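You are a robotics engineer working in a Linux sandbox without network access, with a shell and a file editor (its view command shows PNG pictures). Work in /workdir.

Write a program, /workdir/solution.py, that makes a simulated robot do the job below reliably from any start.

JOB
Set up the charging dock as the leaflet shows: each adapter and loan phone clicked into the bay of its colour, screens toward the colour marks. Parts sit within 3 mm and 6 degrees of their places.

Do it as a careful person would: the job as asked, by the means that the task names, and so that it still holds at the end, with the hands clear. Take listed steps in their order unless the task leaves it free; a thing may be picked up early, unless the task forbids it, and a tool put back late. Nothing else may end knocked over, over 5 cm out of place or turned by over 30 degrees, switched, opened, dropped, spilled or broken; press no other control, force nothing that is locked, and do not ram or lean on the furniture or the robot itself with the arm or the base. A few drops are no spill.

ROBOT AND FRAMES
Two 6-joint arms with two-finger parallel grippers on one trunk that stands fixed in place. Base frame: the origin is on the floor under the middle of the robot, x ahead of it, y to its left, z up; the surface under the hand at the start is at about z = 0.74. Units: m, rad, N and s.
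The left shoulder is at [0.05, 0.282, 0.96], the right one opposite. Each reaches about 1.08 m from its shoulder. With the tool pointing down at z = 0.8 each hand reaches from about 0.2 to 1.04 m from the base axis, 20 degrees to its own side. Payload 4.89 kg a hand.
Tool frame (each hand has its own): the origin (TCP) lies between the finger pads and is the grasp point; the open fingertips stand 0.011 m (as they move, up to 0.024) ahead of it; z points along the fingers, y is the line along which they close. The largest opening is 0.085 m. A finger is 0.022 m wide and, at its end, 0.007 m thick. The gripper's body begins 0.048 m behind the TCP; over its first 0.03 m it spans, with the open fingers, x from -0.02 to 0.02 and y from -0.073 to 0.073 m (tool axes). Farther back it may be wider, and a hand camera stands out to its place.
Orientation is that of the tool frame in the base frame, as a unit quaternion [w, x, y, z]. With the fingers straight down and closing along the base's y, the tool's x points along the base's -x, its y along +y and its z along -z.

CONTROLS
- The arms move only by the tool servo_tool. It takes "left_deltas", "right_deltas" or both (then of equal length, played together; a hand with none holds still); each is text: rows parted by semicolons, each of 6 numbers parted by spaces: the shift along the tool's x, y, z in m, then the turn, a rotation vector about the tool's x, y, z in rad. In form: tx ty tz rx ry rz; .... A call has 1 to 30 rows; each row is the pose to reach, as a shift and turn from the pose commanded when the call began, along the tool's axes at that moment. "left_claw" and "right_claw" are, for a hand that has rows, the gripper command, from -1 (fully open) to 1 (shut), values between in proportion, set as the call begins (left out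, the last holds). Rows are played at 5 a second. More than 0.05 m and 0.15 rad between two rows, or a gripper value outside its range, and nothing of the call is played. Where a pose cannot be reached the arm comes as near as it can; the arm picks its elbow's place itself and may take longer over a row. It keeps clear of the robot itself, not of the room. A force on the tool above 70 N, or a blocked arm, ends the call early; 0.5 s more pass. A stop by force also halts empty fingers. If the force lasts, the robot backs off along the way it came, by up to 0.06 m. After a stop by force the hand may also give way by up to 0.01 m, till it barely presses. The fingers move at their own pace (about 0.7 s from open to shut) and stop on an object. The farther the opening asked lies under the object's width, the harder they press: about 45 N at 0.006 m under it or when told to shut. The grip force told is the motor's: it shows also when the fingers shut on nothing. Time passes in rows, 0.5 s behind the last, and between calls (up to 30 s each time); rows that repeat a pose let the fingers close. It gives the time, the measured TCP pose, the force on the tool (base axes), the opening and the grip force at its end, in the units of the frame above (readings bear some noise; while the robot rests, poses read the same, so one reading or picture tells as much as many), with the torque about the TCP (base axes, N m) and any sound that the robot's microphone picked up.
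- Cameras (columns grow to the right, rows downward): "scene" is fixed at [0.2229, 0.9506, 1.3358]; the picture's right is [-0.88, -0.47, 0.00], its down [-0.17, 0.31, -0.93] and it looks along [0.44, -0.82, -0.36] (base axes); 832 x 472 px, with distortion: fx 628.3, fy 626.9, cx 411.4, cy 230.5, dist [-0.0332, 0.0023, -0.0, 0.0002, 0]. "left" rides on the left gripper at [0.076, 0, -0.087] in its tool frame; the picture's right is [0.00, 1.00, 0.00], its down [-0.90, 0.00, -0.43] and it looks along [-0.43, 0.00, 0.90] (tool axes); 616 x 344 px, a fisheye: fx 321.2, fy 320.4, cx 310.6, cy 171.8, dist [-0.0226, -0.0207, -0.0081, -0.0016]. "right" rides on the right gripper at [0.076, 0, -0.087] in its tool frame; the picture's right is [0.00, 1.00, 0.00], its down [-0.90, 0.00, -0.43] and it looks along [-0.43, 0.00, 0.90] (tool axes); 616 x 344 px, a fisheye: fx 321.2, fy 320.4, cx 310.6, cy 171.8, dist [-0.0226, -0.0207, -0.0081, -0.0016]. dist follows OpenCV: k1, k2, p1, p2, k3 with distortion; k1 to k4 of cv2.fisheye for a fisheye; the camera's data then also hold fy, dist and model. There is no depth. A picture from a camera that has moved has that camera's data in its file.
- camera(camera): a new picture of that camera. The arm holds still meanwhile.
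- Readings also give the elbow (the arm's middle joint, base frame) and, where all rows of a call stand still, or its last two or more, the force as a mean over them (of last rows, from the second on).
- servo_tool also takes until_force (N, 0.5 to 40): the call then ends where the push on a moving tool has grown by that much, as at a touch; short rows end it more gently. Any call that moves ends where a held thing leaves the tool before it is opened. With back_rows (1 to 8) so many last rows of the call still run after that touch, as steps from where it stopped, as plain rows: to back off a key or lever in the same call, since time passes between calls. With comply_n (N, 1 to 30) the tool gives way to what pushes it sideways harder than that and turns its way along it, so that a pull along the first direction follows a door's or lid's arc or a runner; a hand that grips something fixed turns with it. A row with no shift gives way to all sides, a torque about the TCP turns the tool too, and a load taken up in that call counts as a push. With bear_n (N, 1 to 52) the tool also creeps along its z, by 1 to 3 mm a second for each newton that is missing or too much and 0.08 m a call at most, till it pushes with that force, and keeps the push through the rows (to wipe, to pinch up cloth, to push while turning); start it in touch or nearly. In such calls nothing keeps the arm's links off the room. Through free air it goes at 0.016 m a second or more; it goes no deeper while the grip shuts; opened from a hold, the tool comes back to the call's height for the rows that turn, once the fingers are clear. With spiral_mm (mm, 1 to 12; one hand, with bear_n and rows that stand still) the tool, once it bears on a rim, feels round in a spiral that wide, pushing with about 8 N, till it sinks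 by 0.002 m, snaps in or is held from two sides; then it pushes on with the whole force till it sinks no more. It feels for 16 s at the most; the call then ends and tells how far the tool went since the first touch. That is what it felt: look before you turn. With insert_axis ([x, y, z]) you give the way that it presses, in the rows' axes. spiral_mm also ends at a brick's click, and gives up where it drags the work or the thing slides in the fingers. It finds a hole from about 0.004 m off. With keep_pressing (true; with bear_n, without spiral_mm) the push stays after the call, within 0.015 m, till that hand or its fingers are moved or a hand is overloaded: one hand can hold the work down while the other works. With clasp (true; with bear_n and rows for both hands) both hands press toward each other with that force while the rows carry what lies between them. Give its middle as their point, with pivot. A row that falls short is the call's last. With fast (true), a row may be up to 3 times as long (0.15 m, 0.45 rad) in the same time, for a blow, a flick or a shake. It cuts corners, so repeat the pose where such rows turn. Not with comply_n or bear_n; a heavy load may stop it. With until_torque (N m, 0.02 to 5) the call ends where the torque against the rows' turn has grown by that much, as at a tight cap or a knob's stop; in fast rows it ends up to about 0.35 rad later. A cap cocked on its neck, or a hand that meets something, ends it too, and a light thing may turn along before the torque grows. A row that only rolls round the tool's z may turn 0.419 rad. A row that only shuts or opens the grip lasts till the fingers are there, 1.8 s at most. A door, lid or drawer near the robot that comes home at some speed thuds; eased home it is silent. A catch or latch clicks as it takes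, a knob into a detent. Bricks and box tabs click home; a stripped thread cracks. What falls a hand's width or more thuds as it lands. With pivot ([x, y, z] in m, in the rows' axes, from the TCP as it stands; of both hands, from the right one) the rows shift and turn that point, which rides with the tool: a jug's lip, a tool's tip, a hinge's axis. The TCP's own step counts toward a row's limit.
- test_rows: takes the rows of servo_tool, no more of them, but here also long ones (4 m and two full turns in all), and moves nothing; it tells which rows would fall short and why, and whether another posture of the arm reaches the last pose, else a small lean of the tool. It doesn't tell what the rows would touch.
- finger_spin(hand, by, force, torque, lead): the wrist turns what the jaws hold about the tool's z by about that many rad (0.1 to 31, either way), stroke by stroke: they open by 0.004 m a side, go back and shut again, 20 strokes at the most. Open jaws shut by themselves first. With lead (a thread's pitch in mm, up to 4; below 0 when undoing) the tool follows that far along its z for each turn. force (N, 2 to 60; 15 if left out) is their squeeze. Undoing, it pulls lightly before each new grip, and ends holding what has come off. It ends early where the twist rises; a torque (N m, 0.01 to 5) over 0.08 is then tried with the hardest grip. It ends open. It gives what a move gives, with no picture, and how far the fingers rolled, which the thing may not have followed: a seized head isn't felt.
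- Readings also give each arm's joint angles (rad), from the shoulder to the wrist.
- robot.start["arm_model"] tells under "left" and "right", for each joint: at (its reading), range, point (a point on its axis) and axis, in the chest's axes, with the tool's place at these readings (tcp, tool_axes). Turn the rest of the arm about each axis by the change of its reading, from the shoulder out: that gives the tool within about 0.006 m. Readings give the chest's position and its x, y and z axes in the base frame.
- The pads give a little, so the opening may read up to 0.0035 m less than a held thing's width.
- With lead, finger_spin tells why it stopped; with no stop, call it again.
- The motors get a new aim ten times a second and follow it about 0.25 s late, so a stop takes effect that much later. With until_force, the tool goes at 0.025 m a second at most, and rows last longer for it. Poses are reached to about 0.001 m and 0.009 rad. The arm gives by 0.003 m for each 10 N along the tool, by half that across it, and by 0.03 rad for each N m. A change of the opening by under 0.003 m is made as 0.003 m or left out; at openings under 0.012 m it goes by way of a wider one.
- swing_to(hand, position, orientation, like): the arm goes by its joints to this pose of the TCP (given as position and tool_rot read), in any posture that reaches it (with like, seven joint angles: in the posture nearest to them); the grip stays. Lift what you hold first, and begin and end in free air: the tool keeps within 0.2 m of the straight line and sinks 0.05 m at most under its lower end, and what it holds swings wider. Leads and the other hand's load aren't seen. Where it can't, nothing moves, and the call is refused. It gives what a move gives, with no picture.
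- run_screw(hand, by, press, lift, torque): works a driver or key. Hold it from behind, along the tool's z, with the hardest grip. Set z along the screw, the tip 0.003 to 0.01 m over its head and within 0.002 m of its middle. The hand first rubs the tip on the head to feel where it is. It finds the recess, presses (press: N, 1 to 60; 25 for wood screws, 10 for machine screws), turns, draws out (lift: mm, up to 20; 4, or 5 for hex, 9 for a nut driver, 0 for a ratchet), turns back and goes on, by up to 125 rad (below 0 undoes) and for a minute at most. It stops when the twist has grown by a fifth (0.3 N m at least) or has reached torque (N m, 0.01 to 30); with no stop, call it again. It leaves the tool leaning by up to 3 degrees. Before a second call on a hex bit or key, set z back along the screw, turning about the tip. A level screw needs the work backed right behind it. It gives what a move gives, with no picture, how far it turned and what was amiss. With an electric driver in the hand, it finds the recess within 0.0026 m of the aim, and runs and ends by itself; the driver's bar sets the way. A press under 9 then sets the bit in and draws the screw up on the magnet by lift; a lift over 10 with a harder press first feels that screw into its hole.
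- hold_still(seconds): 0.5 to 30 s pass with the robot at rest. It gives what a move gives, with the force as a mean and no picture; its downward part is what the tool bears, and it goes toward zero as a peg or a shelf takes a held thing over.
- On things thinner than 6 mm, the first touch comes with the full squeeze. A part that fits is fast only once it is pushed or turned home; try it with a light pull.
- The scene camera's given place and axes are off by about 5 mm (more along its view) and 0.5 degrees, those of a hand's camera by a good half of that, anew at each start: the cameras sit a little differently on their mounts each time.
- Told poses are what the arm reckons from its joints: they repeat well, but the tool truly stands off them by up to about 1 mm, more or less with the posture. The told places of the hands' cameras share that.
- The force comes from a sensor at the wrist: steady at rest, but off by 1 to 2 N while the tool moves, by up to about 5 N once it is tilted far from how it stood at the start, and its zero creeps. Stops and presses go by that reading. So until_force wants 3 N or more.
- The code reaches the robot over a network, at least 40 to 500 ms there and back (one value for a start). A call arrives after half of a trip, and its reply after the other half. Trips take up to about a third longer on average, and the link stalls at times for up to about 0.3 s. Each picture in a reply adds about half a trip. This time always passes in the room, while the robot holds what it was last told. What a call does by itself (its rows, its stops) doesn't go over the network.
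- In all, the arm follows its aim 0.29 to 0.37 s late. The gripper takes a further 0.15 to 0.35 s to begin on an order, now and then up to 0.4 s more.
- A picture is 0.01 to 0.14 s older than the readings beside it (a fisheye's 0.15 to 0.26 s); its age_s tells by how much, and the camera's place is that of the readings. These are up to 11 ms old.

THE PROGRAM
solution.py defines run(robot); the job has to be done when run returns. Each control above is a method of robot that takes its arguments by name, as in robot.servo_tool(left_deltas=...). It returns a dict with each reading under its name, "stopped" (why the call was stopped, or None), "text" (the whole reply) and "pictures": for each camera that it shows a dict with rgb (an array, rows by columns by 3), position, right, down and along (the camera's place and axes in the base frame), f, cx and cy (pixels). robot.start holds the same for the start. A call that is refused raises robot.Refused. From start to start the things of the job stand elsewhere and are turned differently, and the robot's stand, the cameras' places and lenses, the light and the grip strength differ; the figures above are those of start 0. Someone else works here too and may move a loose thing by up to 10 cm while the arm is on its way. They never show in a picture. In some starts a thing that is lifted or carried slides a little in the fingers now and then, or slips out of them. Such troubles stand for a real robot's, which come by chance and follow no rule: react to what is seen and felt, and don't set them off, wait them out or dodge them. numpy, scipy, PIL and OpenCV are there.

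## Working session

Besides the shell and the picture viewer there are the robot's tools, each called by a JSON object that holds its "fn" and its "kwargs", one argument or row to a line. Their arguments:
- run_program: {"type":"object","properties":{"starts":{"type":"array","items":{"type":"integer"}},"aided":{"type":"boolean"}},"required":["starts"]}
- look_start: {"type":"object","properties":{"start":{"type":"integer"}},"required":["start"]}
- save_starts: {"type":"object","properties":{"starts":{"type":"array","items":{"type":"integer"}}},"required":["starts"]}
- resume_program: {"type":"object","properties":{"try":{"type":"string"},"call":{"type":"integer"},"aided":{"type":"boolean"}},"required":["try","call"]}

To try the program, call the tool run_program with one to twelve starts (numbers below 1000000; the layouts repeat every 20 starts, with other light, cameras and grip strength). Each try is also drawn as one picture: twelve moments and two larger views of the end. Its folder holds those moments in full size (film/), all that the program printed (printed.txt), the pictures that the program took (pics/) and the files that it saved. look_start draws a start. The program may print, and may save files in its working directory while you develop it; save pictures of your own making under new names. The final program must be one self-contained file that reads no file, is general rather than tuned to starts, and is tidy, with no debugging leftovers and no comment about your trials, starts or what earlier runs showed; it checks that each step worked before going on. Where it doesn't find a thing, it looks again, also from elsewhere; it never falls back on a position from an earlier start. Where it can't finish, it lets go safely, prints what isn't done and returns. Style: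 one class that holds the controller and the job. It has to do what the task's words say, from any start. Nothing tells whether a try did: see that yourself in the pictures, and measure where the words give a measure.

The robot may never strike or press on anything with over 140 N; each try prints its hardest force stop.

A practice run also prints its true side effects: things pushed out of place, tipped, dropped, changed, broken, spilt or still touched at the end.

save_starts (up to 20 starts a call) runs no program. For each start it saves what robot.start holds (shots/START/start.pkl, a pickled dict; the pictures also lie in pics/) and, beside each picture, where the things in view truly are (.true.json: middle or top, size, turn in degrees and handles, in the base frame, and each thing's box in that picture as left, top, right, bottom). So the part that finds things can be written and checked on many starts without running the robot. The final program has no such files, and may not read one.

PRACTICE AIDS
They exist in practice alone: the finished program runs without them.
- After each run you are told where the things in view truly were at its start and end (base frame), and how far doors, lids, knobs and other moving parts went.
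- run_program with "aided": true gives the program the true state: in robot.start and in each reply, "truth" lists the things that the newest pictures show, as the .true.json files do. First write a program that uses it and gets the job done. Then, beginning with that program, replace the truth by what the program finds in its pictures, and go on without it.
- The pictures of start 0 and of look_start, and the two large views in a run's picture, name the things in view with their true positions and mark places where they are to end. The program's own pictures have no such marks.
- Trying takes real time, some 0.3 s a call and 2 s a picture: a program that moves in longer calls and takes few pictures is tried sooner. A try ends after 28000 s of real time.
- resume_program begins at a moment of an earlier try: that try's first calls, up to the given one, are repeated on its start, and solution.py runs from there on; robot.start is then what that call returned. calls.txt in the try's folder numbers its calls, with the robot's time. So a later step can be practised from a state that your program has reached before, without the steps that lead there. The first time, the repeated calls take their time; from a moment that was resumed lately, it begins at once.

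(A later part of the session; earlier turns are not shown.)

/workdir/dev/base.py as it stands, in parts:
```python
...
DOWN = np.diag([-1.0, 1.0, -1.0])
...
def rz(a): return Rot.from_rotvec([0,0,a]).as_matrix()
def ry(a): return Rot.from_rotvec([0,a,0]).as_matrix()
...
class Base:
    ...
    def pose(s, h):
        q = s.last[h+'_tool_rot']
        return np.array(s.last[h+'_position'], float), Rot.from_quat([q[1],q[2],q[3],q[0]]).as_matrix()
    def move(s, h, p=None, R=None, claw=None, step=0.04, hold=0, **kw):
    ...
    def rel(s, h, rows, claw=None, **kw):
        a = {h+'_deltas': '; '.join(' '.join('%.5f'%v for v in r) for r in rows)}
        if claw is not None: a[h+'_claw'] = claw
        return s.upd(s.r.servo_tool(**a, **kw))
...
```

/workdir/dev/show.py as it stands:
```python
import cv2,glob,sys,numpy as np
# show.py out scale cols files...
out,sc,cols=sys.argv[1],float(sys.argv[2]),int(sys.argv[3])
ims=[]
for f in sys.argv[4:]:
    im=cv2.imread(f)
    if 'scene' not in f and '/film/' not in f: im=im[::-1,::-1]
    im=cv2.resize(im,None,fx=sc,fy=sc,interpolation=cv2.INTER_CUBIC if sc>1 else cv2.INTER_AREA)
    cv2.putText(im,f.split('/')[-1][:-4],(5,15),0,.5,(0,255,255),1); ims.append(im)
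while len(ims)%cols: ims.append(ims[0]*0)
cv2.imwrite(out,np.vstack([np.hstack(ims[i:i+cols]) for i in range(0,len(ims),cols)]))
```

View /workdir/dev/a.png

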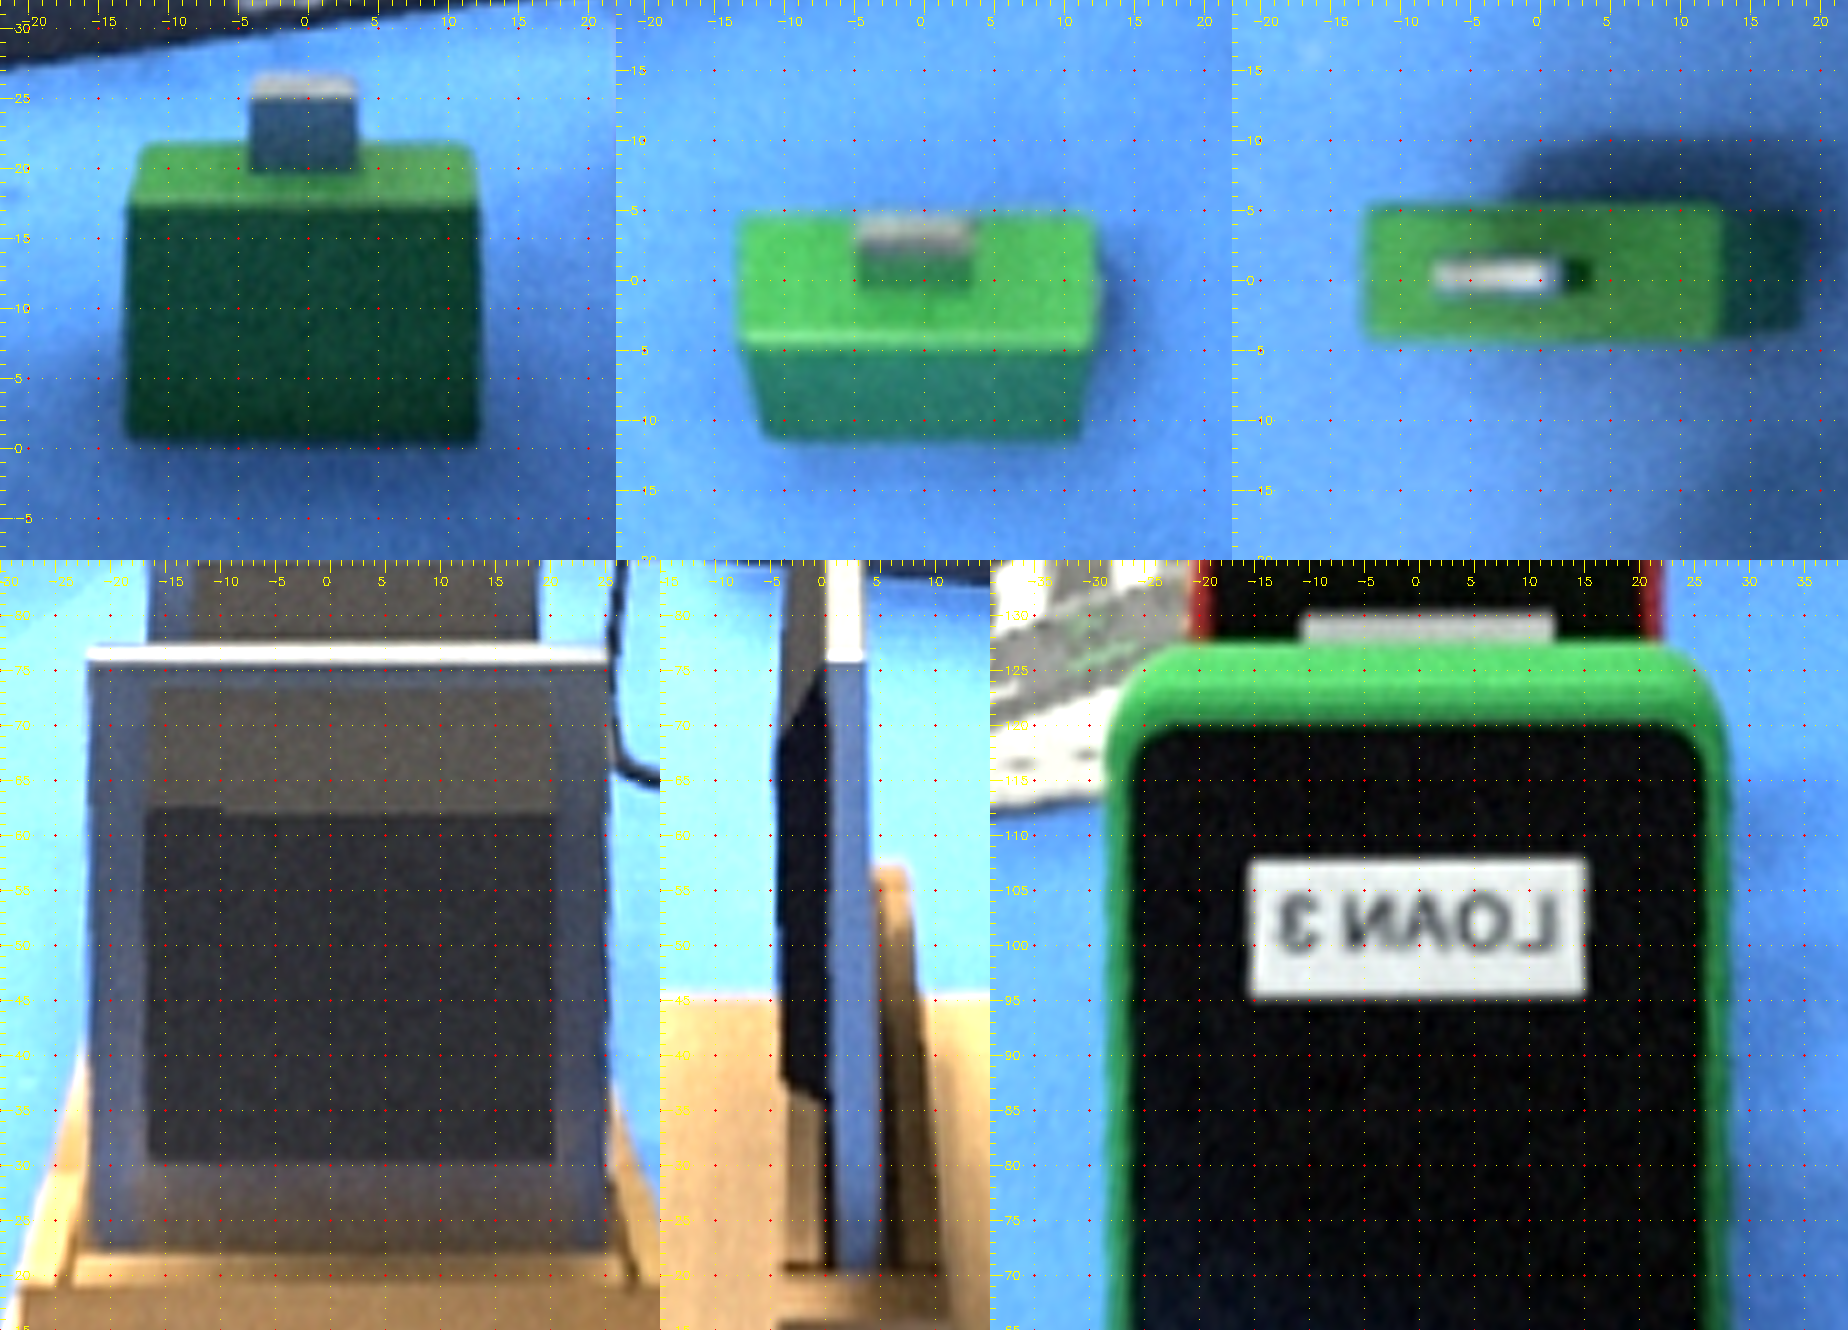

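```bash
cd /workdir; cat >> dev/base.py <<'E'
    def fine(s,h,p,R,n=3,pr=False):
        for i in range(n):
            s.move(h,p,R,hold=1)
            p0,R0=s.pose(h); e=np.array(p)-p0; w=Rot.from_matrix(R@R0.T).as_rotvec()
            if pr: print('  err',np.round(e*1000,2),np.round(w*1000,1))
            if np.abs(e).max()<0.0002 and np.abs(w).max()<0.002: break
    def show(s,h,tag):
        r=s.last
        extra=[l for l in r['text'].split('\n') if not l.startswith(('left_','right_','chest','clock','left joints','right joints'))]
        print(tag,r['clock'],r[h+'_position'],r[h+'_force'],r[h+'_wrist_torque'],r[h+'_finger_gap'],r[h+'_grasp_force'],r['stopped'],extra)
def claw(g): return 1-2*g/0.085
Z=[0]*6
E
cat dev/base.py > solution.py; cat >> solution.py <<'E'
def run(robot):
    b = Base(robot); h='left'
    log=[]
    def pic(h,tag):
        p=b.pic(h); log.append((tag,h,p,{k:v for k,v in b.last.items() if k.startswith(('left','right','truth'))}))
    b.move('right',[0.55,-0.4,1.05],DOWN)
    b.move(h,[0.68,0.1,1.0],DOWN)
    for g in (0.058,0.048,0.026,0.0):
        b.move(h,[0.68,0.1,0.775],DOWN,claw=claw(g),hold=4)
        b.move(h,[0.68,0.1,0.75],DOWN,step=0.001,until_force=3); b.show(h,'touch')
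        pic(h,'touch')
    R=rz(np.radians(19))@DOWN
    c=np.array([0.706,-0.048,0.74+0.0105+0.024])+R@[0.0045,0,0]
    b.move(h,[0.68,0.1,0.83],DOWN)
    b.move(h,c+[0,0,0.04],R,claw=claw(0.038))
    b.fine(h,c,R,pr=True); pic(h,'pre')
    b.rel(h,[Z],claw=1); b.show(h,'grip'); pic(h,'grip')
    b.move(h,c+[0,0,0.05],R); b.show(h,'lift')
    t=np.array([0.7892+0.0255-0.0045,-0.0444,0.7544+0.0105+0.024])
    b.move(h,t+[0,0,0.04],DOWN)
    b.fine(h,t+[0,0,0.013],DOWN,pr=True); pic(h,'over')
    for i in range(16):
        b.rel(h,[[0,0,0.001,0,0,0]]*3); b.show(h,'in')
        if b.last[h+'_force'][2]>12: break
    b.rel(h,[Z]*8,bear_n=28); b.show(h,'bear'); print(b.last['text'])
    pic(h,'in')
    b.rel(h,[Z],claw=claw(0.036)); b.show(h,'open')
    b.move(h,t+[0,0,0.04],DOWN); pic(h,'done')
    print([t for t in b.last['truth'] if 'adapter' in t['name']])
    pickle.dump(log,open('log.pkl','wb'))
E
```

```text
(no output)
```

{"fn": "run_program", "kwargs": {
  "starts": [12],
  "aided": true
}}

```text
start 12: the program ran to its end; ended at 77 s after 48 calls; force stops 0; side effects: none; picture: runs/005_start12/film.png
truly, at the start (base frame, m): back rest middle [0.675, -0.254, 0.79], turned -102.0 degrees; back rest middle [0.722, -0.263, 0.79], turned -102.0 degrees; back rest middle [0.769, -0.273, 0.79], turned -102.0 degrees; back rest middle [0.816, -0.283, 0.79], turned -102.0 degrees; charging adapter middle [0.721, 0.0, 0.752], turned -11.0 degrees; loan phone middle [0.71, 0.269, 0.814], turned -72.0 degrees; charging adapter middle [0.648, -0.048, 0.752], turned 159.0 degrees; loan phone middle [0.801, 0.298, 0.814], turned -72.0 degrees; charging adapter middle [0.706, -0.048, 0.752], turned -71.0 degrees; loan phone middle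 [0.664, 0.254, 0.814], turned -72.0 degrees; charging adapter middle [0.759, -0.11, 0.752], turned -180.0 degrees; loan phone middle [0.755, 0.284, 0.814], turned -72.0 degrees; phone holder middle [0.733, 0.276, 0.757], turned -72.0 degrees; rubber buffer middle [0.56, 0.496, 0.745], turned -90.0 degrees; thumb nut middle [0.49, 0.496, 0.747], turned -90.0 degrees; leaflet middle [0.988, 0.127, 0.873], turned -87.0 degrees
truly, at the end (base frame, m): back rest middle [0.675, -0.254, 0.79], turned -102.0 degrees; back rest middle [0.722, -0.263, 0.79], turned -102.0 degrees; back rest middle [0.769, -0.273, 0.79], turned -102.0 degrees; back rest middle [0.816, -0.283, 0.79], turned -102.0 degrees; charging adapter middle [0.721, 0.0, 0.752], turned -11.0 degrees; loan phone middle [0.71, 0.269, 0.814], turned -72.0 degrees; charging adapter middle [0.648, -0.048, 0.752], turned 159.0 degrees; loan phone middle [0.801, 0.298, 0.814], turned -72.0 degrees; charging adapter middle [0.815, -0.044, 0.766], turned -90.0 degrees; loan phone middle [0.664, 0.254, 0.814], turned -72.0 degrees; charging adapter middle [0.759, -0.11, 0.752], turned -180.0 degrees; loan phone middle [0.755, 0.284, 0.814], turned -72.0 degrees; leaflet middle [0.988, 0.127, 0.873], turned -87.0 degrees; back rest holder middle [0.748, -0.269, 0.757], turned -102.0 degrees; red plug middle [0.606, -0.474, 0.746], turned 0.0 degrees; power supply middle [0.715, -0.505, 0.795], turned -90.0 degrees
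[]
in 57.5 [0.8104, -0.0445, 0.7962] [-1.7, -1.8, 3.2] [-0.14, -0.01, -0.01] 0.026 34.9 None []
in 59.1 [0.8103, -0.0445, 0.7958] [-1.9, -2.3, 4.2] [-0.08, 0.0, 0.0] 0.026 35.2 None []
in 60.6 [0.8103, -0.0445, 0.7954] [-2.5, -2.1, 5.6] [-0.07, -0.01, -0.01] 0.026 35.1 None []
in 62.1 [0.8103, -0.0446, 0.7954] [-3.2, -1.9, 7.3] [-0.06, -0.01, -0.01] 0.026 34.9 None []
in 63.6 [0.8104, -0.0443, 0.7942] [-3.0, -1.5, 8.1] [-0.11, 0.01, 0.0] 0.026 34.6 None []
in 65.2 [0.8104, -0.0443, 0.7942] [-3.3, -1.6, 8.2] [-0.09, -0.02, 0.02] 0.026 35.2 None []
in 66.7 [0.8104, -0.0443, 0.7938] [-3.6, -1.0, 9.6] [-0.15, 0.0, 0.01] 0.026 34.7 None []
in 68.2 [0.8103, -0.0444, 0.7932] [-4.2, -0.9, 11.2] [-0.1, -0.03, 0.0] 0.026 34.3 None []
in 69.7 [0.8103, -0.0444, 0.7928] [-4.6, -0.6, 12.9] [-0.12, -0.02, 0.01] 0.026 34.5 None []
bear 72.2 [0.8101, -0.0447, 0.788] [-7.9, 1.0, 27.5] [0.02, 0.08, 0.03] 0.026 34.8 None ['heard: snap']
clock: 72.2
left_position: [0.8101, -0.0447, 0.788]
left_tool_rot: [0.003, 0.003, 1.0, -0.003]
left_force: [-7.9, 1.0, 27.5]
left_mean force: [-6.59, 0.52, 23.37]
left_wrist_torque: [0.02, 0.08, 0.03]
left_finger_gap: 0.026
left_grasp_force: 34.8
left_joint angles: [0.401, 1.169, 0.0, 0.653, 1.829, 1.567, 0.396]
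left_elbow: [0.417, 0.2611, 1.1261]
right_position: [0.5491, -0.4, 1.0506]
right_tool_rot: [0.001, 0.0, 1.0, 0.0]
right_force: [-0.3, 0.2, 0.2]
right_mean force: [-0.27, 0.08, 0.11]
right_wrist_torque: [-0.04, -0.03, 0.0]
right_finger_gap: 0.0853
right_grasp_force: 0.1
right_joint angles: [-0.237, -0.023, 0.0, 1.833, 1.812, 1.569, -0.237]
right_elbow: [0.0521, -0.4111, 1.385]
left joints allow a turn about the tool's z of: [3.316, -2.618]
chest position: [-0.0008, 0.0001, 0.9598]
chest axes: [[1.0, 0.0, 0.0009], [0.0, 1.0, -0.0001], [-0.0009, 0.0001, 1.0]]
heard: snap
open 74.9 [0.8101, -0.0446, 0.7882] [-0.1, 0.1, 0.3] [0.0, 0.0, 0.01] 0.0359 0.0 None []
[{'name': 'charging adapter', 'centre': [0.721, 0.0, 0.752], 'size': [0.026, 0.01, 0.024], 'yaw': -11.0, 'tilt': 0, 'foot_top_z': [0.74, 0.764]}, {'name': 'charging adapter', 'centre': [0.648, -0.048, 0.752], 'size': [0.026, 0.01, 0.024], 'yaw': 159.0, 'tilt': 0, 'foot_top_z': [0.74, 0.764]}, {'name': 'charging adapter', 'centre': [0.815, -0.044, 0.766], 'size': [0.026, 0.01, 0.024], 'yaw': -90.0, 'tilt': 0, 'foot_top_z': [0.754, 0.778]}, {'name': 'charging adapter', 'centre': [0.759, -0.11, 0.752], 'size': [0.026, 0.01, 0.024], 'yaw': -180.0, 'tilt': 0, 'foot_top_z': [0.74, 0.764]}]
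```

```bash
cd /workdir; cat runs/005_start12/printed.txt | cut -c1-400; tail -3 runs/005_start12/calls.txt
```

```text
touch 11.3 [0.6803, 0.1003, 0.7602] [-0.6, 0.3, 1.1] [-0.02, -0.07, 0.0] 0.0585 0.1 stopped in row 20 (left hand): the force on the tool changed by as much as was asked; the commanded pose now lies on the row's line, as far along as the tool got ["stopped in row 20 (left hand): the force on the tool changed by as much as was asked; the commanded pose now lies on the row's line, as far along as the
touch 17.7 [0.6797, 0.0994, 0.7618] [0.5, -0.2, 0.1] [0.05, 0.1, 0.02] 0.0484 0.1 stopped in row 16 (left hand): the force on the tool changed by as much as was asked; the commanded pose now lies on the row's line, as far along as the tool got ["stopped in row 16 (left hand): the force on the tool changed by as much as was asked; the commanded pose now lies on the row's line, as far along as the t
touch 23.6 [0.6798, 0.1002, 0.7643] [0.0, 0.4, 1.1] [-0.06, -0.01, 0.02] 0.0265 0.0 stopped in row 14 (left hand): the force on the tool changed by as much as was asked; the commanded pose now lies on the row's line, as far along as the tool got ["stopped in row 14 (left hand): the force on the tool changed by as much as was asked; the commanded pose now lies on the row's line, as far along as the
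touch 29.5 [0.6801, 0.1001, 0.7646] [0.1, 0.0, 0.9] [0.0, 0.02, 0.03] 0.0 25.4 stopped in row 14 (left hand): the force on the tool changed by as much as was asked; the commanded pose now lies on the row's line, as far along as the tool got ["stopped in row 14 (left hand): the force on the tool changed by as much as was asked; the commanded pose now lies on the row's line, as far along as the tool
  err [-0.35 -0.87  0.  ] [3.6 2.6 4.3]
  err [ 0.15 -0.17 -0.4 ] [-1.  -6.2 -5.9]
  err [ 0.25 -0.27 -0.4 ] [3.6 2.6 4.3]
grip 39.1 [0.7015, -0.0492, 0.7749] [-0.4, -0.1, 0.4] [0.01, -0.05, 0.01] 0.026 34.9 None []
lift 40.8 [0.7023, -0.0505, 0.8245] [-0.1, 0.2, -0.3] [-0.02, -0.01, -0.02] 0.026 35.1 None []
  err [ 0.1  0.  -0.5] [ 4.  0. -6.]
  err [ 0.1  0.1 -0.4] [-6.  4.  4.]
  err [-0.2 -0.8  0.3] [4. 0. 4.]
in 48.5 [0.8104, -0.0436, 0.8004] [0.1, -0.5, 0.7] [0.07, 0.0, 0.02] 0.026 34.5 None []
in 50.0 [0.8101, -0.0435, 0.7994] [0.2, -0.4, 0.9] [0.06, 0.03, 0.01] 0.026 34.3 None []
in 51.5 [0.8103, -0.0438, 0.7985] [0.1, -0.4, 0.3] [0.06, 0.01, 0.01] 0.026 34.6 None []
in 53.0 [0.8105, -0.0438, 0.7977] [-0.4, -1.0, 1.1] [0.08, -0.06, 0.0] 0.026 34.3 None []
in 54.5 [0.8101, -0.0443, 0.7977] [-0.6, -2.4, 1.3] [-0.11, 0.03, -0.01] 0.026 34.7 None []
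in 56.0 [0.8104, -0.0446, 0.7967] [-0.8, -1.0, 2.4] [-0.05, -0.03, 0.0] 0.026 34.4 None []
in 57.5 [0.8104, -0.0445, 0.7962] [-1.7, -1.8, 3.2] [-0.14, -0.01, -0.01] 0.026 34.9 None []
in 59.1 [0.8103, -0.0445, 0.7958] [-1.9, -2.3, 4.2] [-0.08, 0.0, 0.0] 0.026 35.2 None []
in 60.6 [0.8103, -0.0445, 0.7954] [-2.5, -2.1, 5.6] [-0.07, -0.01, -0.01] 0.026 35.1 None []
in 62.1 [0.8103, -0.0446, 0.7954] [-3.2, -1.9, 7.3] [-0.06, -0.01, -0.01] 0.026 34.9 None []
in 63.6 [0.8104, -0.0443, 0.7942] [-3.0, -1.5, 8.1] [-0.11, 0.01, 0.0] 0.026 34.6 None []
in 65.2 [0.8104, -0.0443, 0.7942] [-3.3, -1.6, 8.2] [-0.09, -0.02, 0.02] 0.026 35.2 None []
in 66.7 [0.8104, -0.0443, 0.7938] [-3.6, -1.0, 9.6] [-0.15, 0.0, 0.01] 0.026 34.7 None []
in 68.2 [0.8103, -0.0444, 0.7932] [-4.2, -0.9, 11.2] [-0.1, -0.03, 0.0] 0.026 34.3 None []
in 69.7 [0.8103, -0.0444, 0.7928] [-4.6, -0.6, 12.9] [-0.12, -0.02, 0.01] 0.026 34.5 None []
bear 72.2 [0.8101, -0.0447, 0.788] [-7.9, 1.0, 27.5] [0.02, 0.08, 0.03] 0.026 34.8 None ['heard: snap']
clock: 72.2
left_position: [0.8101, -0.0447, 0.788]
left_tool_rot: [0.003, 0.003, 1.0, -0.003]
left_force: [-7.9, 1.0, 27.5]
left_mean force: [-6.59, 0.52, 23.37]
left_wrist_torque: [0.02, 0.08, 0.03]
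left_finger_gap: 0.026
left_grasp_force: 34.8
left_joint angles: [0.401, 1.169, 0.0, 0.653, 1.829, 1.567, 0.396]
left_elbow: [0.417, 0.2611, 1.1261]
right_position: [0.5491, -0.4, 1.0506]
right_tool_rot: [0.001, 0.0, 1.0, 0.0]
right_force: [-0.3, 0.2, 0.2]
right_mean force: [-0.27, 0.08, 0.11]
right_wrist_torque: [-0.04, -0.03, 0.0]
right_finger_gap: 0.0853
right_grasp_force: 0.1
right_joint angles: [-0.237, -0.023, 0.0, 1.833, 1.812, 1.569, -0.237]
right_elbow: [0.0521, -0.4111, 1.385]
left joints allow a turn about the tool's z of: [3.316, -2.618]
chest position: [-0.0008, 0.0001, 0.9598]
chest axes: [[1.0, 0.0, 0.0009], [0.0, 1.0, -0.0001], [-0.0009, 0.0001, 1.0]]
heard: snap
open 74.9 [0.8101, -0.0446, 0.7882] [-0.1, 0.1, 0.3] [0.0, 0.0, 0.01] 0.0359 0.0 None []
[{'name': 'charging adapter', 'centre': [0.721, 0.0, 0.752], 'size': [0.026, 0.01, 0.024], 'yaw': -11.0, 'tilt': 0, 'foot_top_z': [0.74, 0.764]}, {'name': 'charging adapter', 'centre': [0.648, -0.048, 0.752], 'size': [0.026, 0.01, 0.024], 'yaw': 159.0, 'tilt': 0, 'foot_top_z': [0.74, 0.764]}, {'name': 'charging adapter', 'centre': [0.815, -0.044, 0.766], 'size': [0.026, 0.01, 0.024], 'yaw': -90.0,
46 74.9 s servo_tool
47 76.2 s servo_tool
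48 76.5 s camera
```

```bash
cd /workdir; cat dev/base.py > solution.py; cat >> solution.py <<'E'
def run(robot):
    b = Base(robot); h='left'
    log=[]
    def pic(h,tag):
        p=b.pic(h); log.append((tag,h,p,{k:v for k,v in b.last.items() if k.startswith(('left','right','truth'))}))
    def aim(h,t,off):
        for i in range(4):
            p,R=b.pose(h); e=t-(p+R@off); print('  e',np.round(e*1000,2),b.last[h+'_tool_rot'])
            if np.abs(e[:2]).max()<0.0002: break
            b.rel(h,[np.r_[R.T@e*0.8,0,0,0]]*2)
    b.move(h,[0.7,0.1,1.0],DOWN)
    b.move(h,[0.6,0.3,1.05],DOWN)
    h='right'
    R=rz(np.radians(-12))@ry(-0.015)@DOWN
    c=np.array([0.675,-0.254,0.828-0.02+0.0216])+R@[-0.002,0.0015,0]
    b.move(h,c+[0,0,0.07],R,claw=claw(0.06)); pic(h,'above')
    b.move(h,c,R,hold=1); pic(h,'pre')
    b.rel(h,[Z],claw=1); b.show(h,'grip'); pic(h,'grip')
    b.move(h,c+[0,0,0.03],R,step=0.01); b.show(h,'lift')
    b.move(h,c+[0,0,0.11],R); b.show(h,'lift'); pic(h,'lift')
    t=np.array([0.7893+0.038,-0.0431,0.7549+0.056+0.0216])
    b.move(h,t+[0,0,0.1],DOWN)
    b.move(h,t+[0,0,0.02],DOWN,hold=1); 
    aim(h,t+[0,0,0.017-0.0776],[0,0,0.0776]); pic(h,'over')
    b.rel(h,[[0,0,0.001*i,0,0,0] for i in range(1,21)],until_force=5); b.show(h,'touch')
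    b.rel(h,[Z]*8,bear_n=12); b.show(h,'bear')
    b.rel(h,[Z]*8,bear_n=28); b.show(h,'bear')
    pic(h,'in')
    b.rel(h,[Z],claw=claw(0.058)); b.show(h,'open')
    b.move(h,t+[0,0,0.06],DOWN); pic(h,'done')
    b.move(h,[0.55,-0.4,1.05],DOWN)
    h='left'
    R=rz(np.radians(18))@DOWN
    c=np.array([0.664,0.254,0.876-0.025+0.02])
    b.move(h,c+[0,0,0.07],R,claw=claw(0.07)); pic(h,'above')
    b.move(h,c,R,hold=1); pic(h,'pre')
    b.rel(h,[Z],claw=1); b.show(h,'grip'); pic(h,'grip')
    b.move(h,c+[0,0,0.03],R,step=0.01); b.show(h,'lift')
    b.move(h,c+[0,0,0.14],R); b.show(h,'lift'); pic(h,'lift')
    t=np.array([0.7892+0.0255,-0.0444,0.7544+0.017+0.119])
    b.move(h,t+[0,0,0.12],DOWN); pic(h,'high')
    b.move(h,t+[0,0,0.065],DOWN,hold=1); 
    aim(h,t+[0,0,0.065-0.119],[0,0,0.119]); pic(h,'over')
    b.rel(h,[[0,0,0.005*i,0,0,0] for i in range(1,12)],until_force=5); b.show(h,'down'); pic(h,'low')
    aim(h,t+[0,0,0.010-0.119],[0,0,0.119]); pic(h,'over')
    b.rel(h,[[0,0,0.001*i,0,0,0] for i in range(1,14)],until_force=5); b.show(h,'touch')
    b.rel(h,[Z]*8,bear_n=12); b.show(h,'bear')
    b.rel(h,[Z]*8,bear_n=28); b.show(h,'bear')
    pic(h,'in')
    b.rel(h,[[0,0,-0.0005*i,0,0,0] for i in range(1,8)],until_force=4); b.show(h,'pull')
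    b.rel(h,[Z],claw=claw(0.068)); b.show(h,'open')
    b.move(h,t+[0,0,0.06],DOWN); pic(h,'done')
    print([t for t in b.last['truth'] if abs(t['centre'][1]+.044)<.02])
    pickle.dump(log,open('log.pkl','wb'))
E
```

```text
(no output)
```

{"fn": "resume_program", "kwargs": {
  "try": "005_start12",
  "call": 47,
  "aided": true
}}

```text
start 12: the program ran to its end; ended at 165 s after 58 calls; force stops 0; side effects: none; picture: runs/006_start12/film.png
truly, at the start (base frame, m): back rest middle [0.675, -0.254, 0.79], turned -102.0 degrees; back rest middle [0.722, -0.263, 0.79], turned -102.0 degrees; back rest middle [0.769, -0.273, 0.79], turned -102.0 degrees; back rest middle [0.816, -0.283, 0.79], turned -102.0 degrees; charging adapter middle [0.721, 0.0, 0.752], turned -11.0 degrees; loan phone middle [0.71, 0.269, 0.814], turned -72.0 degrees; charging adapter middle [0.648, -0.048, 0.752], turned 159.0 degrees; loan phone middle [0.801, 0.298, 0.814], turned -72.0 degrees; charging adapter middle [0.706, -0.048, 0.752], turned -71.0 degrees; loan phone middle [0.664, 0.254, 0.814], turned -72.0 degrees; charging adapter middle [0.759, -0.11, 0.752], turned -180.0 degrees; loan phone middle [0.755, 0.284, 0.814], turned -72.0 degrees; phone holder middle [0.733, 0.276, 0.757], turned -72.0 degrees; rubber buffer middle [0.56, 0.496, 0.745], turned -90.0 degrees; thumb nut middle [0.49, 0.496, 0.747], turned -90.0 degrees; leaflet middle [0.988, 0.127, 0.873], turned -87.0 degrees
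truly, at the end (base frame, m): back rest middle [0.825, -0.044, 0.792], turned -90.0 degrees; back rest middle [0.722, -0.263, 0.79], turned -102.0 degrees; back rest middle [0.769, -0.273, 0.79], turned -102.0 degrees; back rest middle [0.816, -0.283, 0.79], turned -102.0 degrees; charging adapter middle [0.721, 0.0, 0.752], turned -11.0 degrees; loan phone middle [0.71, 0.269, 0.814], turned -72.0 degrees; charging adapter middle [0.648, -0.048, 0.752], turned 159.0 degrees; loan phone middle [0.801, 0.298, 0.814], turned -72.0 degrees; charging adapter middle [0.815, -0.044, 0.766], turned -90.0 degrees; loan phone middle [0.815, -0.044, 0.834], turned -90.0 degrees; charging adapter middle [0.759, -0.11, 0.752], turned -180.0 degrees; loan phone middle [0.755, 0.284, 0.814], turned -72.0 degrees; leaflet middle [0.988, 0.127, 0.873], turned -87.0 degrees; back rest holder middle [0.748, -0.269, 0.757], turned -102.0 degrees; red plug middle [0.606, -0.474, 0.746], turned 0.0 degrees; power supply middle [0.715, -0.505, 0.795], turned -90.0 degrees
 -0.8, 3.8] [0.08, -0.02, 0.01] 0.0481 34.5 None []
bear 108.6 [0.8283, -0.0431, 0.8315] [-3.0, -1.7, 12.3] [0.11, 0.12, -0.06] 0.0481 34.5 None []
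bear 111.1 [0.8287, -0.0429, 0.8312] [-2.7, -1.2, 27.6] [0.02, 0.1, -0.06] 0.0481 34.9 None []
open 113.7 [0.8289, -0.0429, 0.8314] [-0.8, -0.4, -0.1] [0.05, -0.11, 0.0] 0.058 0.0 None []
grip 125.5 [0.6644, 0.2539, 0.8716] [0.4, -0.1, 0.1] [0.05, 0.05, 0.01] 0.058 34.1 None []
lift 127.5 [0.6636, 0.2537, 0.8999] [0.5, 0.4, -0.9] [-0.06, 0.07, -0.01] 0.058 34.5 None []
lift 129.0 [0.6637, 0.2539, 1.0111] [0.1, -0.5, -1.4] [0.08, 0.02, -0.02] 0.058 34.7 None []
  e [-0.28  0.06 -0.4 ] [0.002, -0.001, 1.0, 0.001]
  e [-0.48  0.06  0.1 ] [0.002, -0.001, 1.0, 0.001]
  e [ 0.22 -0.54  0.5 ] [0.002, -0.001, 1.0, 0.001]
  e [ 0.42 -0.54 -0.2 ] [0.002, -0.001, 1.0, 0.001]
down 143.4 [0.8148, -0.0448, 0.9] [0.5, -0.5, -1.1] [0.08, 0.08, 0.01] 0.058 35.0 None []
  e [-0.58  0.16  0.4 ] [0.002, -0.001, 1.0, 0.001]
  e [ 0.32 -0.24 -0.2 ] [0.002, -0.001, 1.0, 0.001]
  e [ 0.42 -0.24 -0.1 ] [0.002, -0.001, 1.0, 0.001]
  e [-0.68  0.56  0.3 ] [0.002, -0.001, 1.0, 0.001]
touch 153.0 [0.8149, -0.0444, 0.8928] [0.0, -0.1, 0.7] [0.06, -0.03, 0.0] 0.058 34.7 stopped in row 12 (left hand): the force on the tool changed by as much as was asked; the commanded pose now lies on the row's line, as far along as the tool got ["stopped in row 12 (left hand): the force on the tool changed by as much as was asked; the commanded pose now lies on the row's line, as far along as the tool got"]
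bear 155.5 [0.8147, -0.0446, 0.8926] [1.3, -0.2, 10.2] [0.04, -0.09, 0.0] 0.058 34.6 None []
bear 158.0 [0.8148, -0.0447, 0.8911] [-0.3, 1.1, 27.4] [0.02, 0.16, 0.01] 0.058 35.3 None ['heard: snap']
pull 160.7 [0.8146, -0.0449, 0.8911] [0.8, 0.9, 19.9] [0.15, 0.04, -0.01] 0.058 34.5 None []
open 163.3 [0.8148, -0.0446, 0.8913] [0.2, 0.1, 0.3] [0.01, 0.02, -0.01] 0.0684 0.0 None []
[{'name': 'back rest', 'centre': [0.825, -0.044, 0.792], 'size': [0.048, 0.009, 0.076], 'yaw': -90.0, 'tilt': 0, 'foot_top_z': [0.754, 0.83]}, {'name': 'charging adapter', 'centre': [0.648, -0.048, 0.752], 'size': [0.026, 0.01, 0.024], 'yaw': 159.0, 'tilt': 0, 'foot_top_z': [0.74, 0.764]}, {'name': 'charging adapter', 'centre': [0.815, -0.044, 0.766], 'size': [0.026, 0.01, 0.024], 'yaw': -90.0, 'tilt': 0, 'foot_top_z': [0.754, 0.778]}, {'name': 'loan phone', 'centre': [0.815, -0.044, 0.834], 'size': [0.058, 0.009, 0.124], 'yaw': -90.0, 'tilt': 0, 'foot_top_z': [0.772, 0.896]}]
```

```bash
cd /workdir; D=$(ls -d runs/* | tail -1); echo $D; cat $D/printed.txt | sed 's/the force on the tool changed by as much as was asked; the commanded pose now lies on the row.s line, as far along as the tool got//g' | cut -c1-300; python3 dev/show.py dev/a.png 1 3 $(ls $D/pics/*.png | tail -18)
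```

```text
runs/006_start12
grip 87.7 [0.6777, -0.2529, 0.8296] [-0.1, 0.0, 0.0] [-0.01, 0.0, -0.02] 0.0481 34.8 None []
lift 89.8 [0.678, -0.2531, 0.8597] [0.0, 0.0, -0.8] [0.0, 0.0, -0.02] 0.0481 34.8 None []
lift 91.2 [0.6767, -0.2526, 0.9393] [-0.3, 0.1, -0.3] [-0.03, -0.03, -0.01] 0.0481 34.6 None []
  e [-0.54  1.01 -3.5 ] [-0.001, 0.002, 1.0, -0.002]
  e [ 0.56  0.81 -0.6 ] [-0.001, 0.002, 1.0, -0.002]
  e [-0.14 -0.39 -0.2 ] [-0.001, 0.002, 1.0, -0.002]
  e [-0.14 -0.39 -0.3 ] [-0.001, 0.002, 1.0, -0.002]
touch 106.1 [0.828, -0.0432, 0.8316] [-1.1, -0.8, 3.8] [0.08, -0.02, 0.01] 0.0481 34.5 None []
bear 108.6 [0.8283, -0.0431, 0.8315] [-3.0, -1.7, 12.3] [0.11, 0.12, -0.06] 0.0481 34.5 None []
bear 111.1 [0.8287, -0.0429, 0.8312] [-2.7, -1.2, 27.6] [0.02, 0.1, -0.06] 0.0481 34.9 None []
open 113.7 [0.8289, -0.0429, 0.8314] [-0.8, -0.4, -0.1] [0.05, -0.11, 0.0] 0.058 0.0 None []
grip 125.5 [0.6644, 0.2539, 0.8716] [0.4, -0.1, 0.1] [0.05, 0.05, 0.01] 0.058 34.1 None []
lift 127.5 [0.6636, 0.2537, 0.8999] [0.5, 0.4, -0.9] [-0.06, 0.07, -0.01] 0.058 34.5 None []
lift 129.0 [0.6637, 0.2539, 1.0111] [0.1, -0.5, -1.4] [0.08, 0.02, -0.02] 0.058 34.7 None []
  e [-0.28  0.06 -0.4 ] [0.002, -0.001, 1.0, 0.001]
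  e [-0.48  0.06  0.1 ] [0.002, -0.001, 1.0, 0.001]
  e [ 0.22 -0.54  0.5 ] [0.002, -0.001, 1.0, 0.001]
  e [ 0.42 -0.54 -0.2 ] [0.002, -0.001, 1.0, 0.001]
down 143.4 [0.8148, -0.0448, 0.9] [0.5, -0.5, -1.1] [0.08, 0.08, 0.01] 0.058 35.0 None []
  e [-0.58  0.16  0.4 ] [0.002, -0.001, 1.0, 0.001]
  e [ 0.32 -0.24 -0.2 ] [0.002, -0.001, 1.0, 0.001]
  e [ 0.42 -0.24 -0.1 ] [0.002, -0.001, 1.0, 0.001]
  e [-0.68  0.56  0.3 ] [0.002, -0.001, 1.0, 0.001]
touch 153.0 [0.8149, -0.0444, 0.8928] [0.0, -0.1, 0.7] [0.06, -0.03, 0.0] 0.058 34.7 stopped in row 12 (left hand):  ["stopped in row 12 (left hand): "]
bear 155.5 [0.8147, -0.0446, 0.8926] [1.3, -0.2, 10.2] [0.04, -0.09, 0.0] 0.058 34.6 None []
bear 158.0 [0.8148, -0.0447, 0.8911] [-0.3, 1.1, 27.4] [0.02, 0.16, 0.01] 0.058 35.3 None ['heard: snap']
pull 160.7 [0.8146, -0.0449, 0.8911] [0.8, 0.9, 19.9] [0.15, 0.04, -0.01] 0.058 34.5 None []
open 163.3 [0.8148, -0.0446, 0.8913] [0.2, 0.1, 0.3] [0.01, 0.02, -0.01] 0.0684 0.0 None []
[{'name': 'back rest', 'centre': [0.825, -0.044, 0.792], 'size': [0.048, 0.009, 0.076], 'yaw': -90.0, 'tilt': 0, 'foot_top_z': [0.754, 0.83]}, {'name': 'charging adapter', 'centre': [0.648, -0.048, 0.752], 'size': [0.026, 0.01, 0.024], 'yaw': 159.0, 'tilt': 0, 'foot_top_z': [0.74, 0.764]}, {'name': 
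```

View /workdir/dev/a.png

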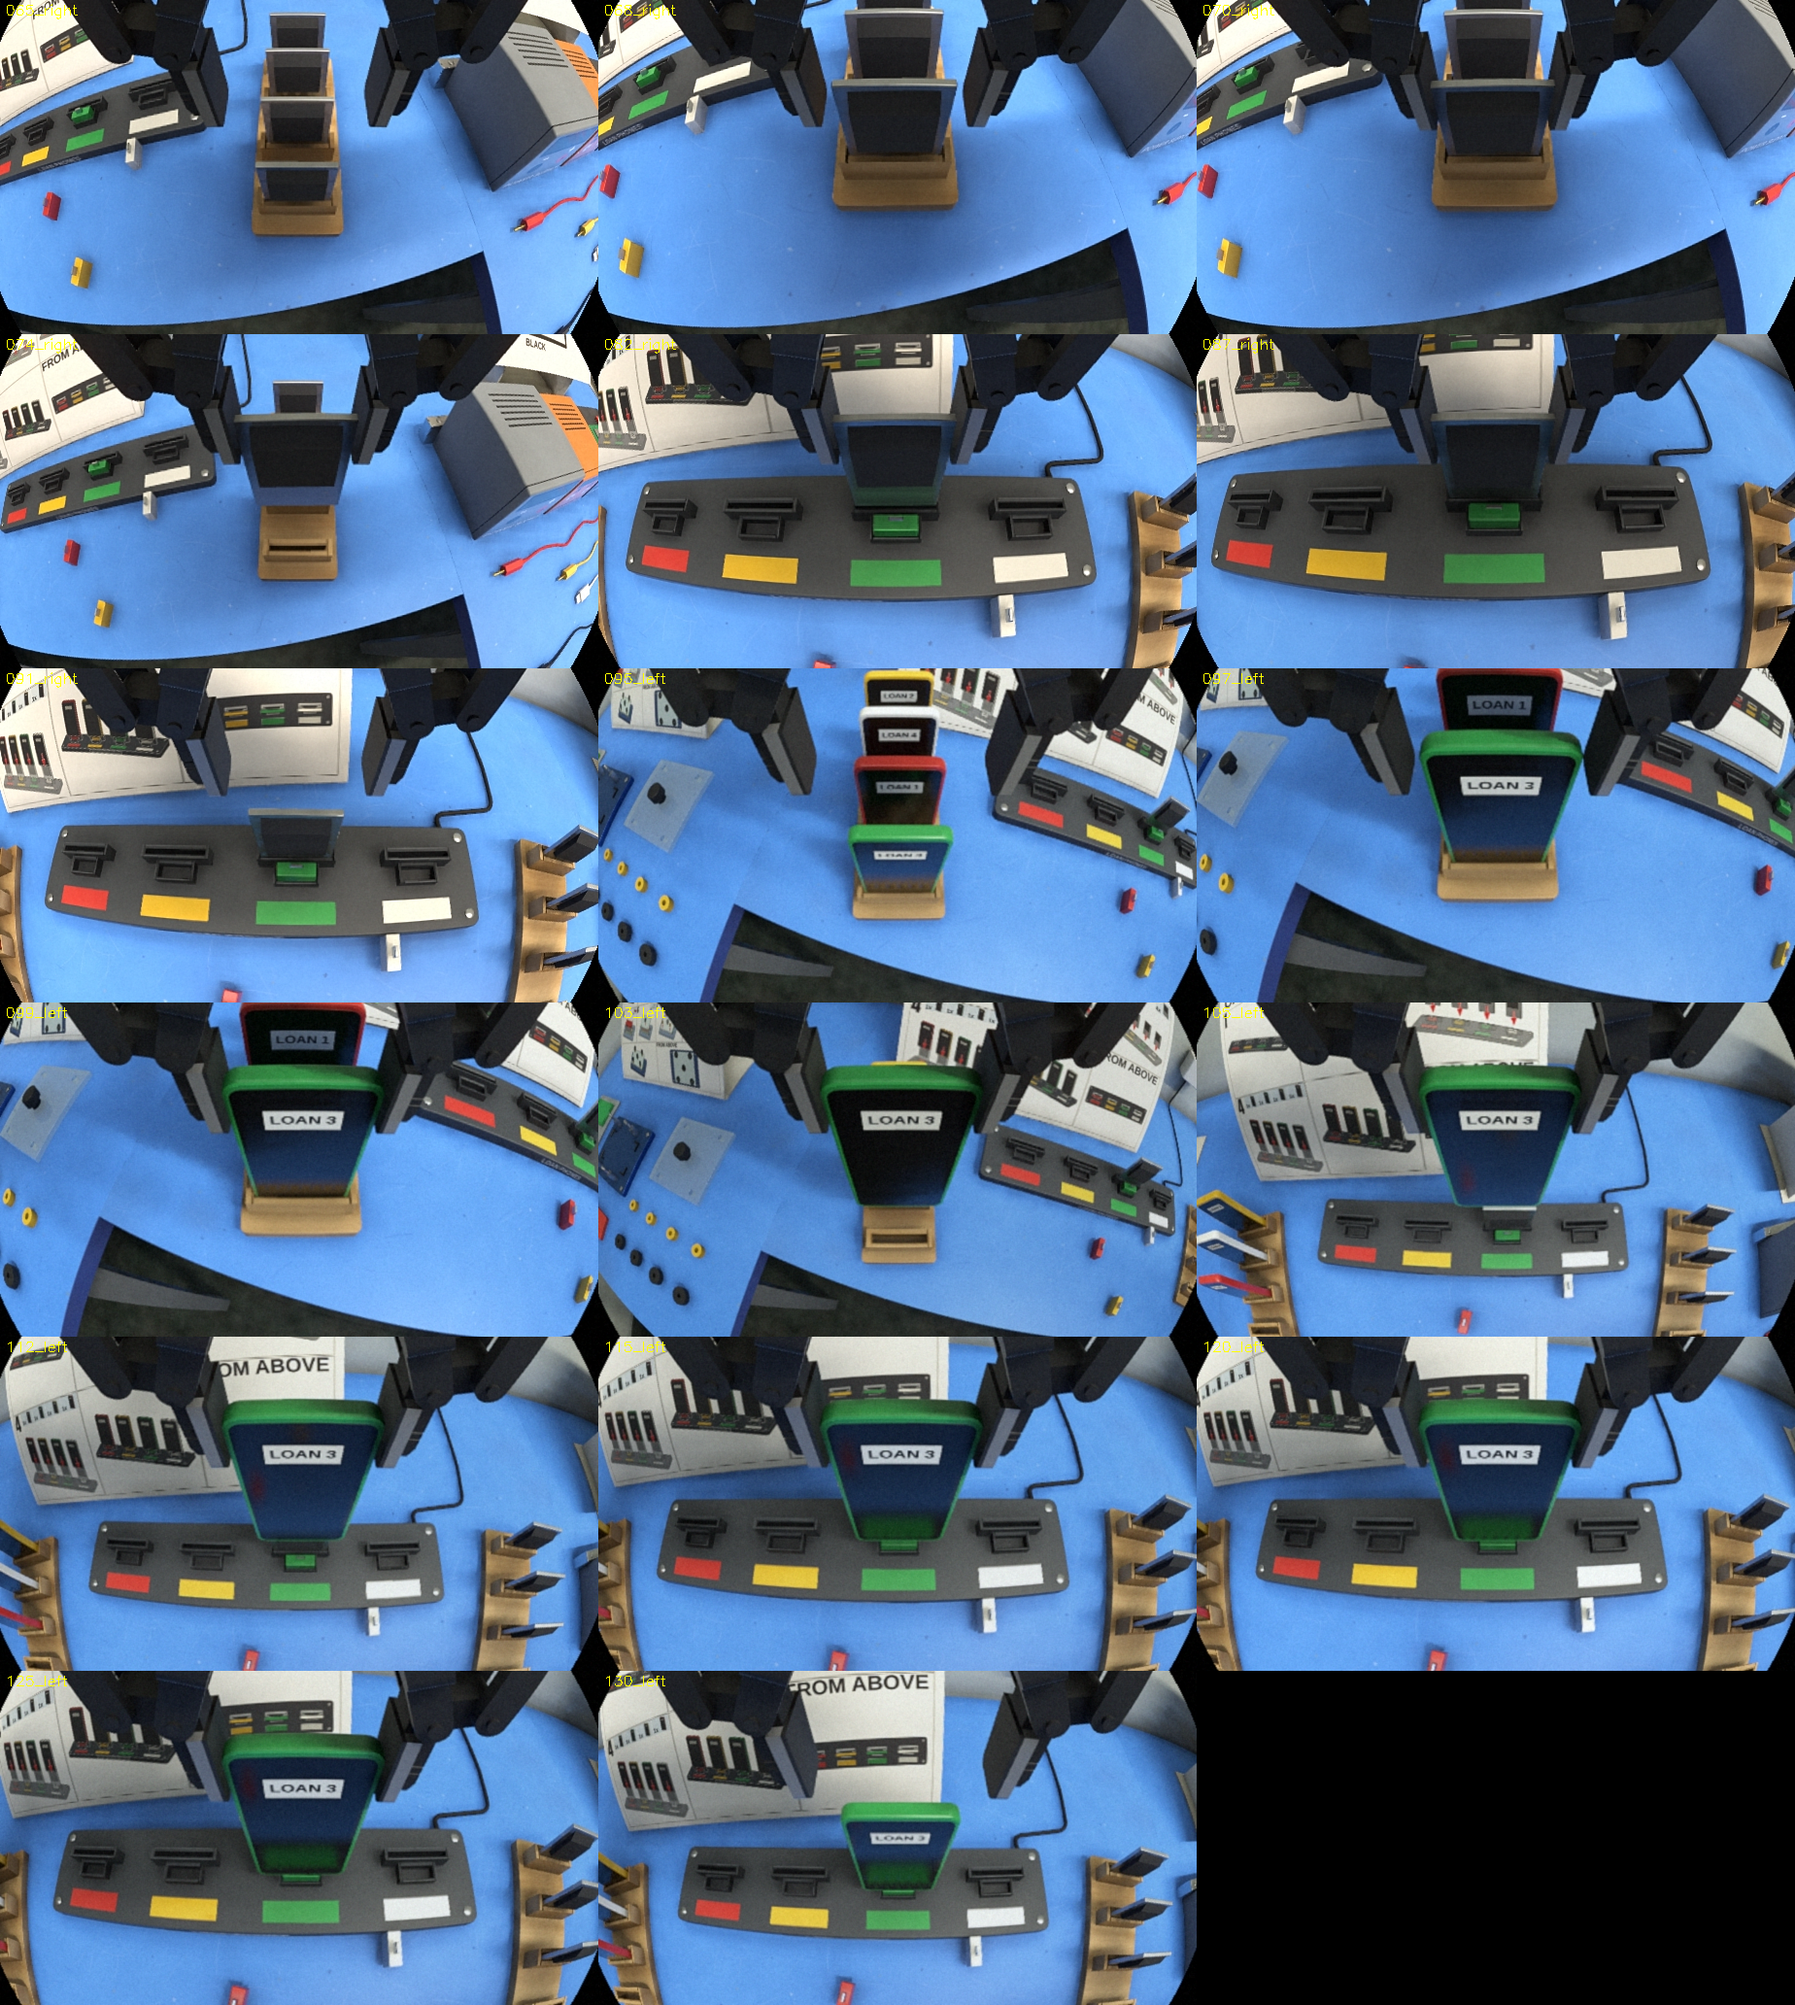

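```bash
cd /workdir; cat dev/base.py > solution.py; cat >> solution.py <<'E'
def run(robot):
    b = Base(robot); h='right'
    log=[]
    def pic(h,tag):
        p=b.pic(h); log.append((tag,h,p,{k:v for k,v in b.last.items() if k.startswith(('left','right','truth'))}))
    sc=robot.start['pictures']['scene']
    a=sc['along']; yaw=np.arctan2(a[1],a[0]); print(a,yaw)
    c=sc['position']+0.62*a; c[2]=0.9; print(c)
    b.move(h,[c[0],c[1],1.0],rz(yaw)@DOWN)
    for g in (0.085,0.068,0.036,0.018):
        b.move(h,c,rz(yaw)@DOWN,claw=claw(g),hold=6); pic('scene','front')
    b.move(h,c,rz(yaw-np.pi/2)@DOWN,hold=2); pic('scene','side')
    b.move(h,c+[0,0,.1],DOWN,hold=2)
    b.move(h,[0.6,-0.1,0.85],DOWN,hold=2); pic('scene','arm')
    print(robot.test_rows(right_deltas='-0.2 0 0 0 0 0; -0.4 0 0 0 0 0'))
    pickle.dump(log,open('log.pkl','wb'))
E
```

```text
(no output)
```

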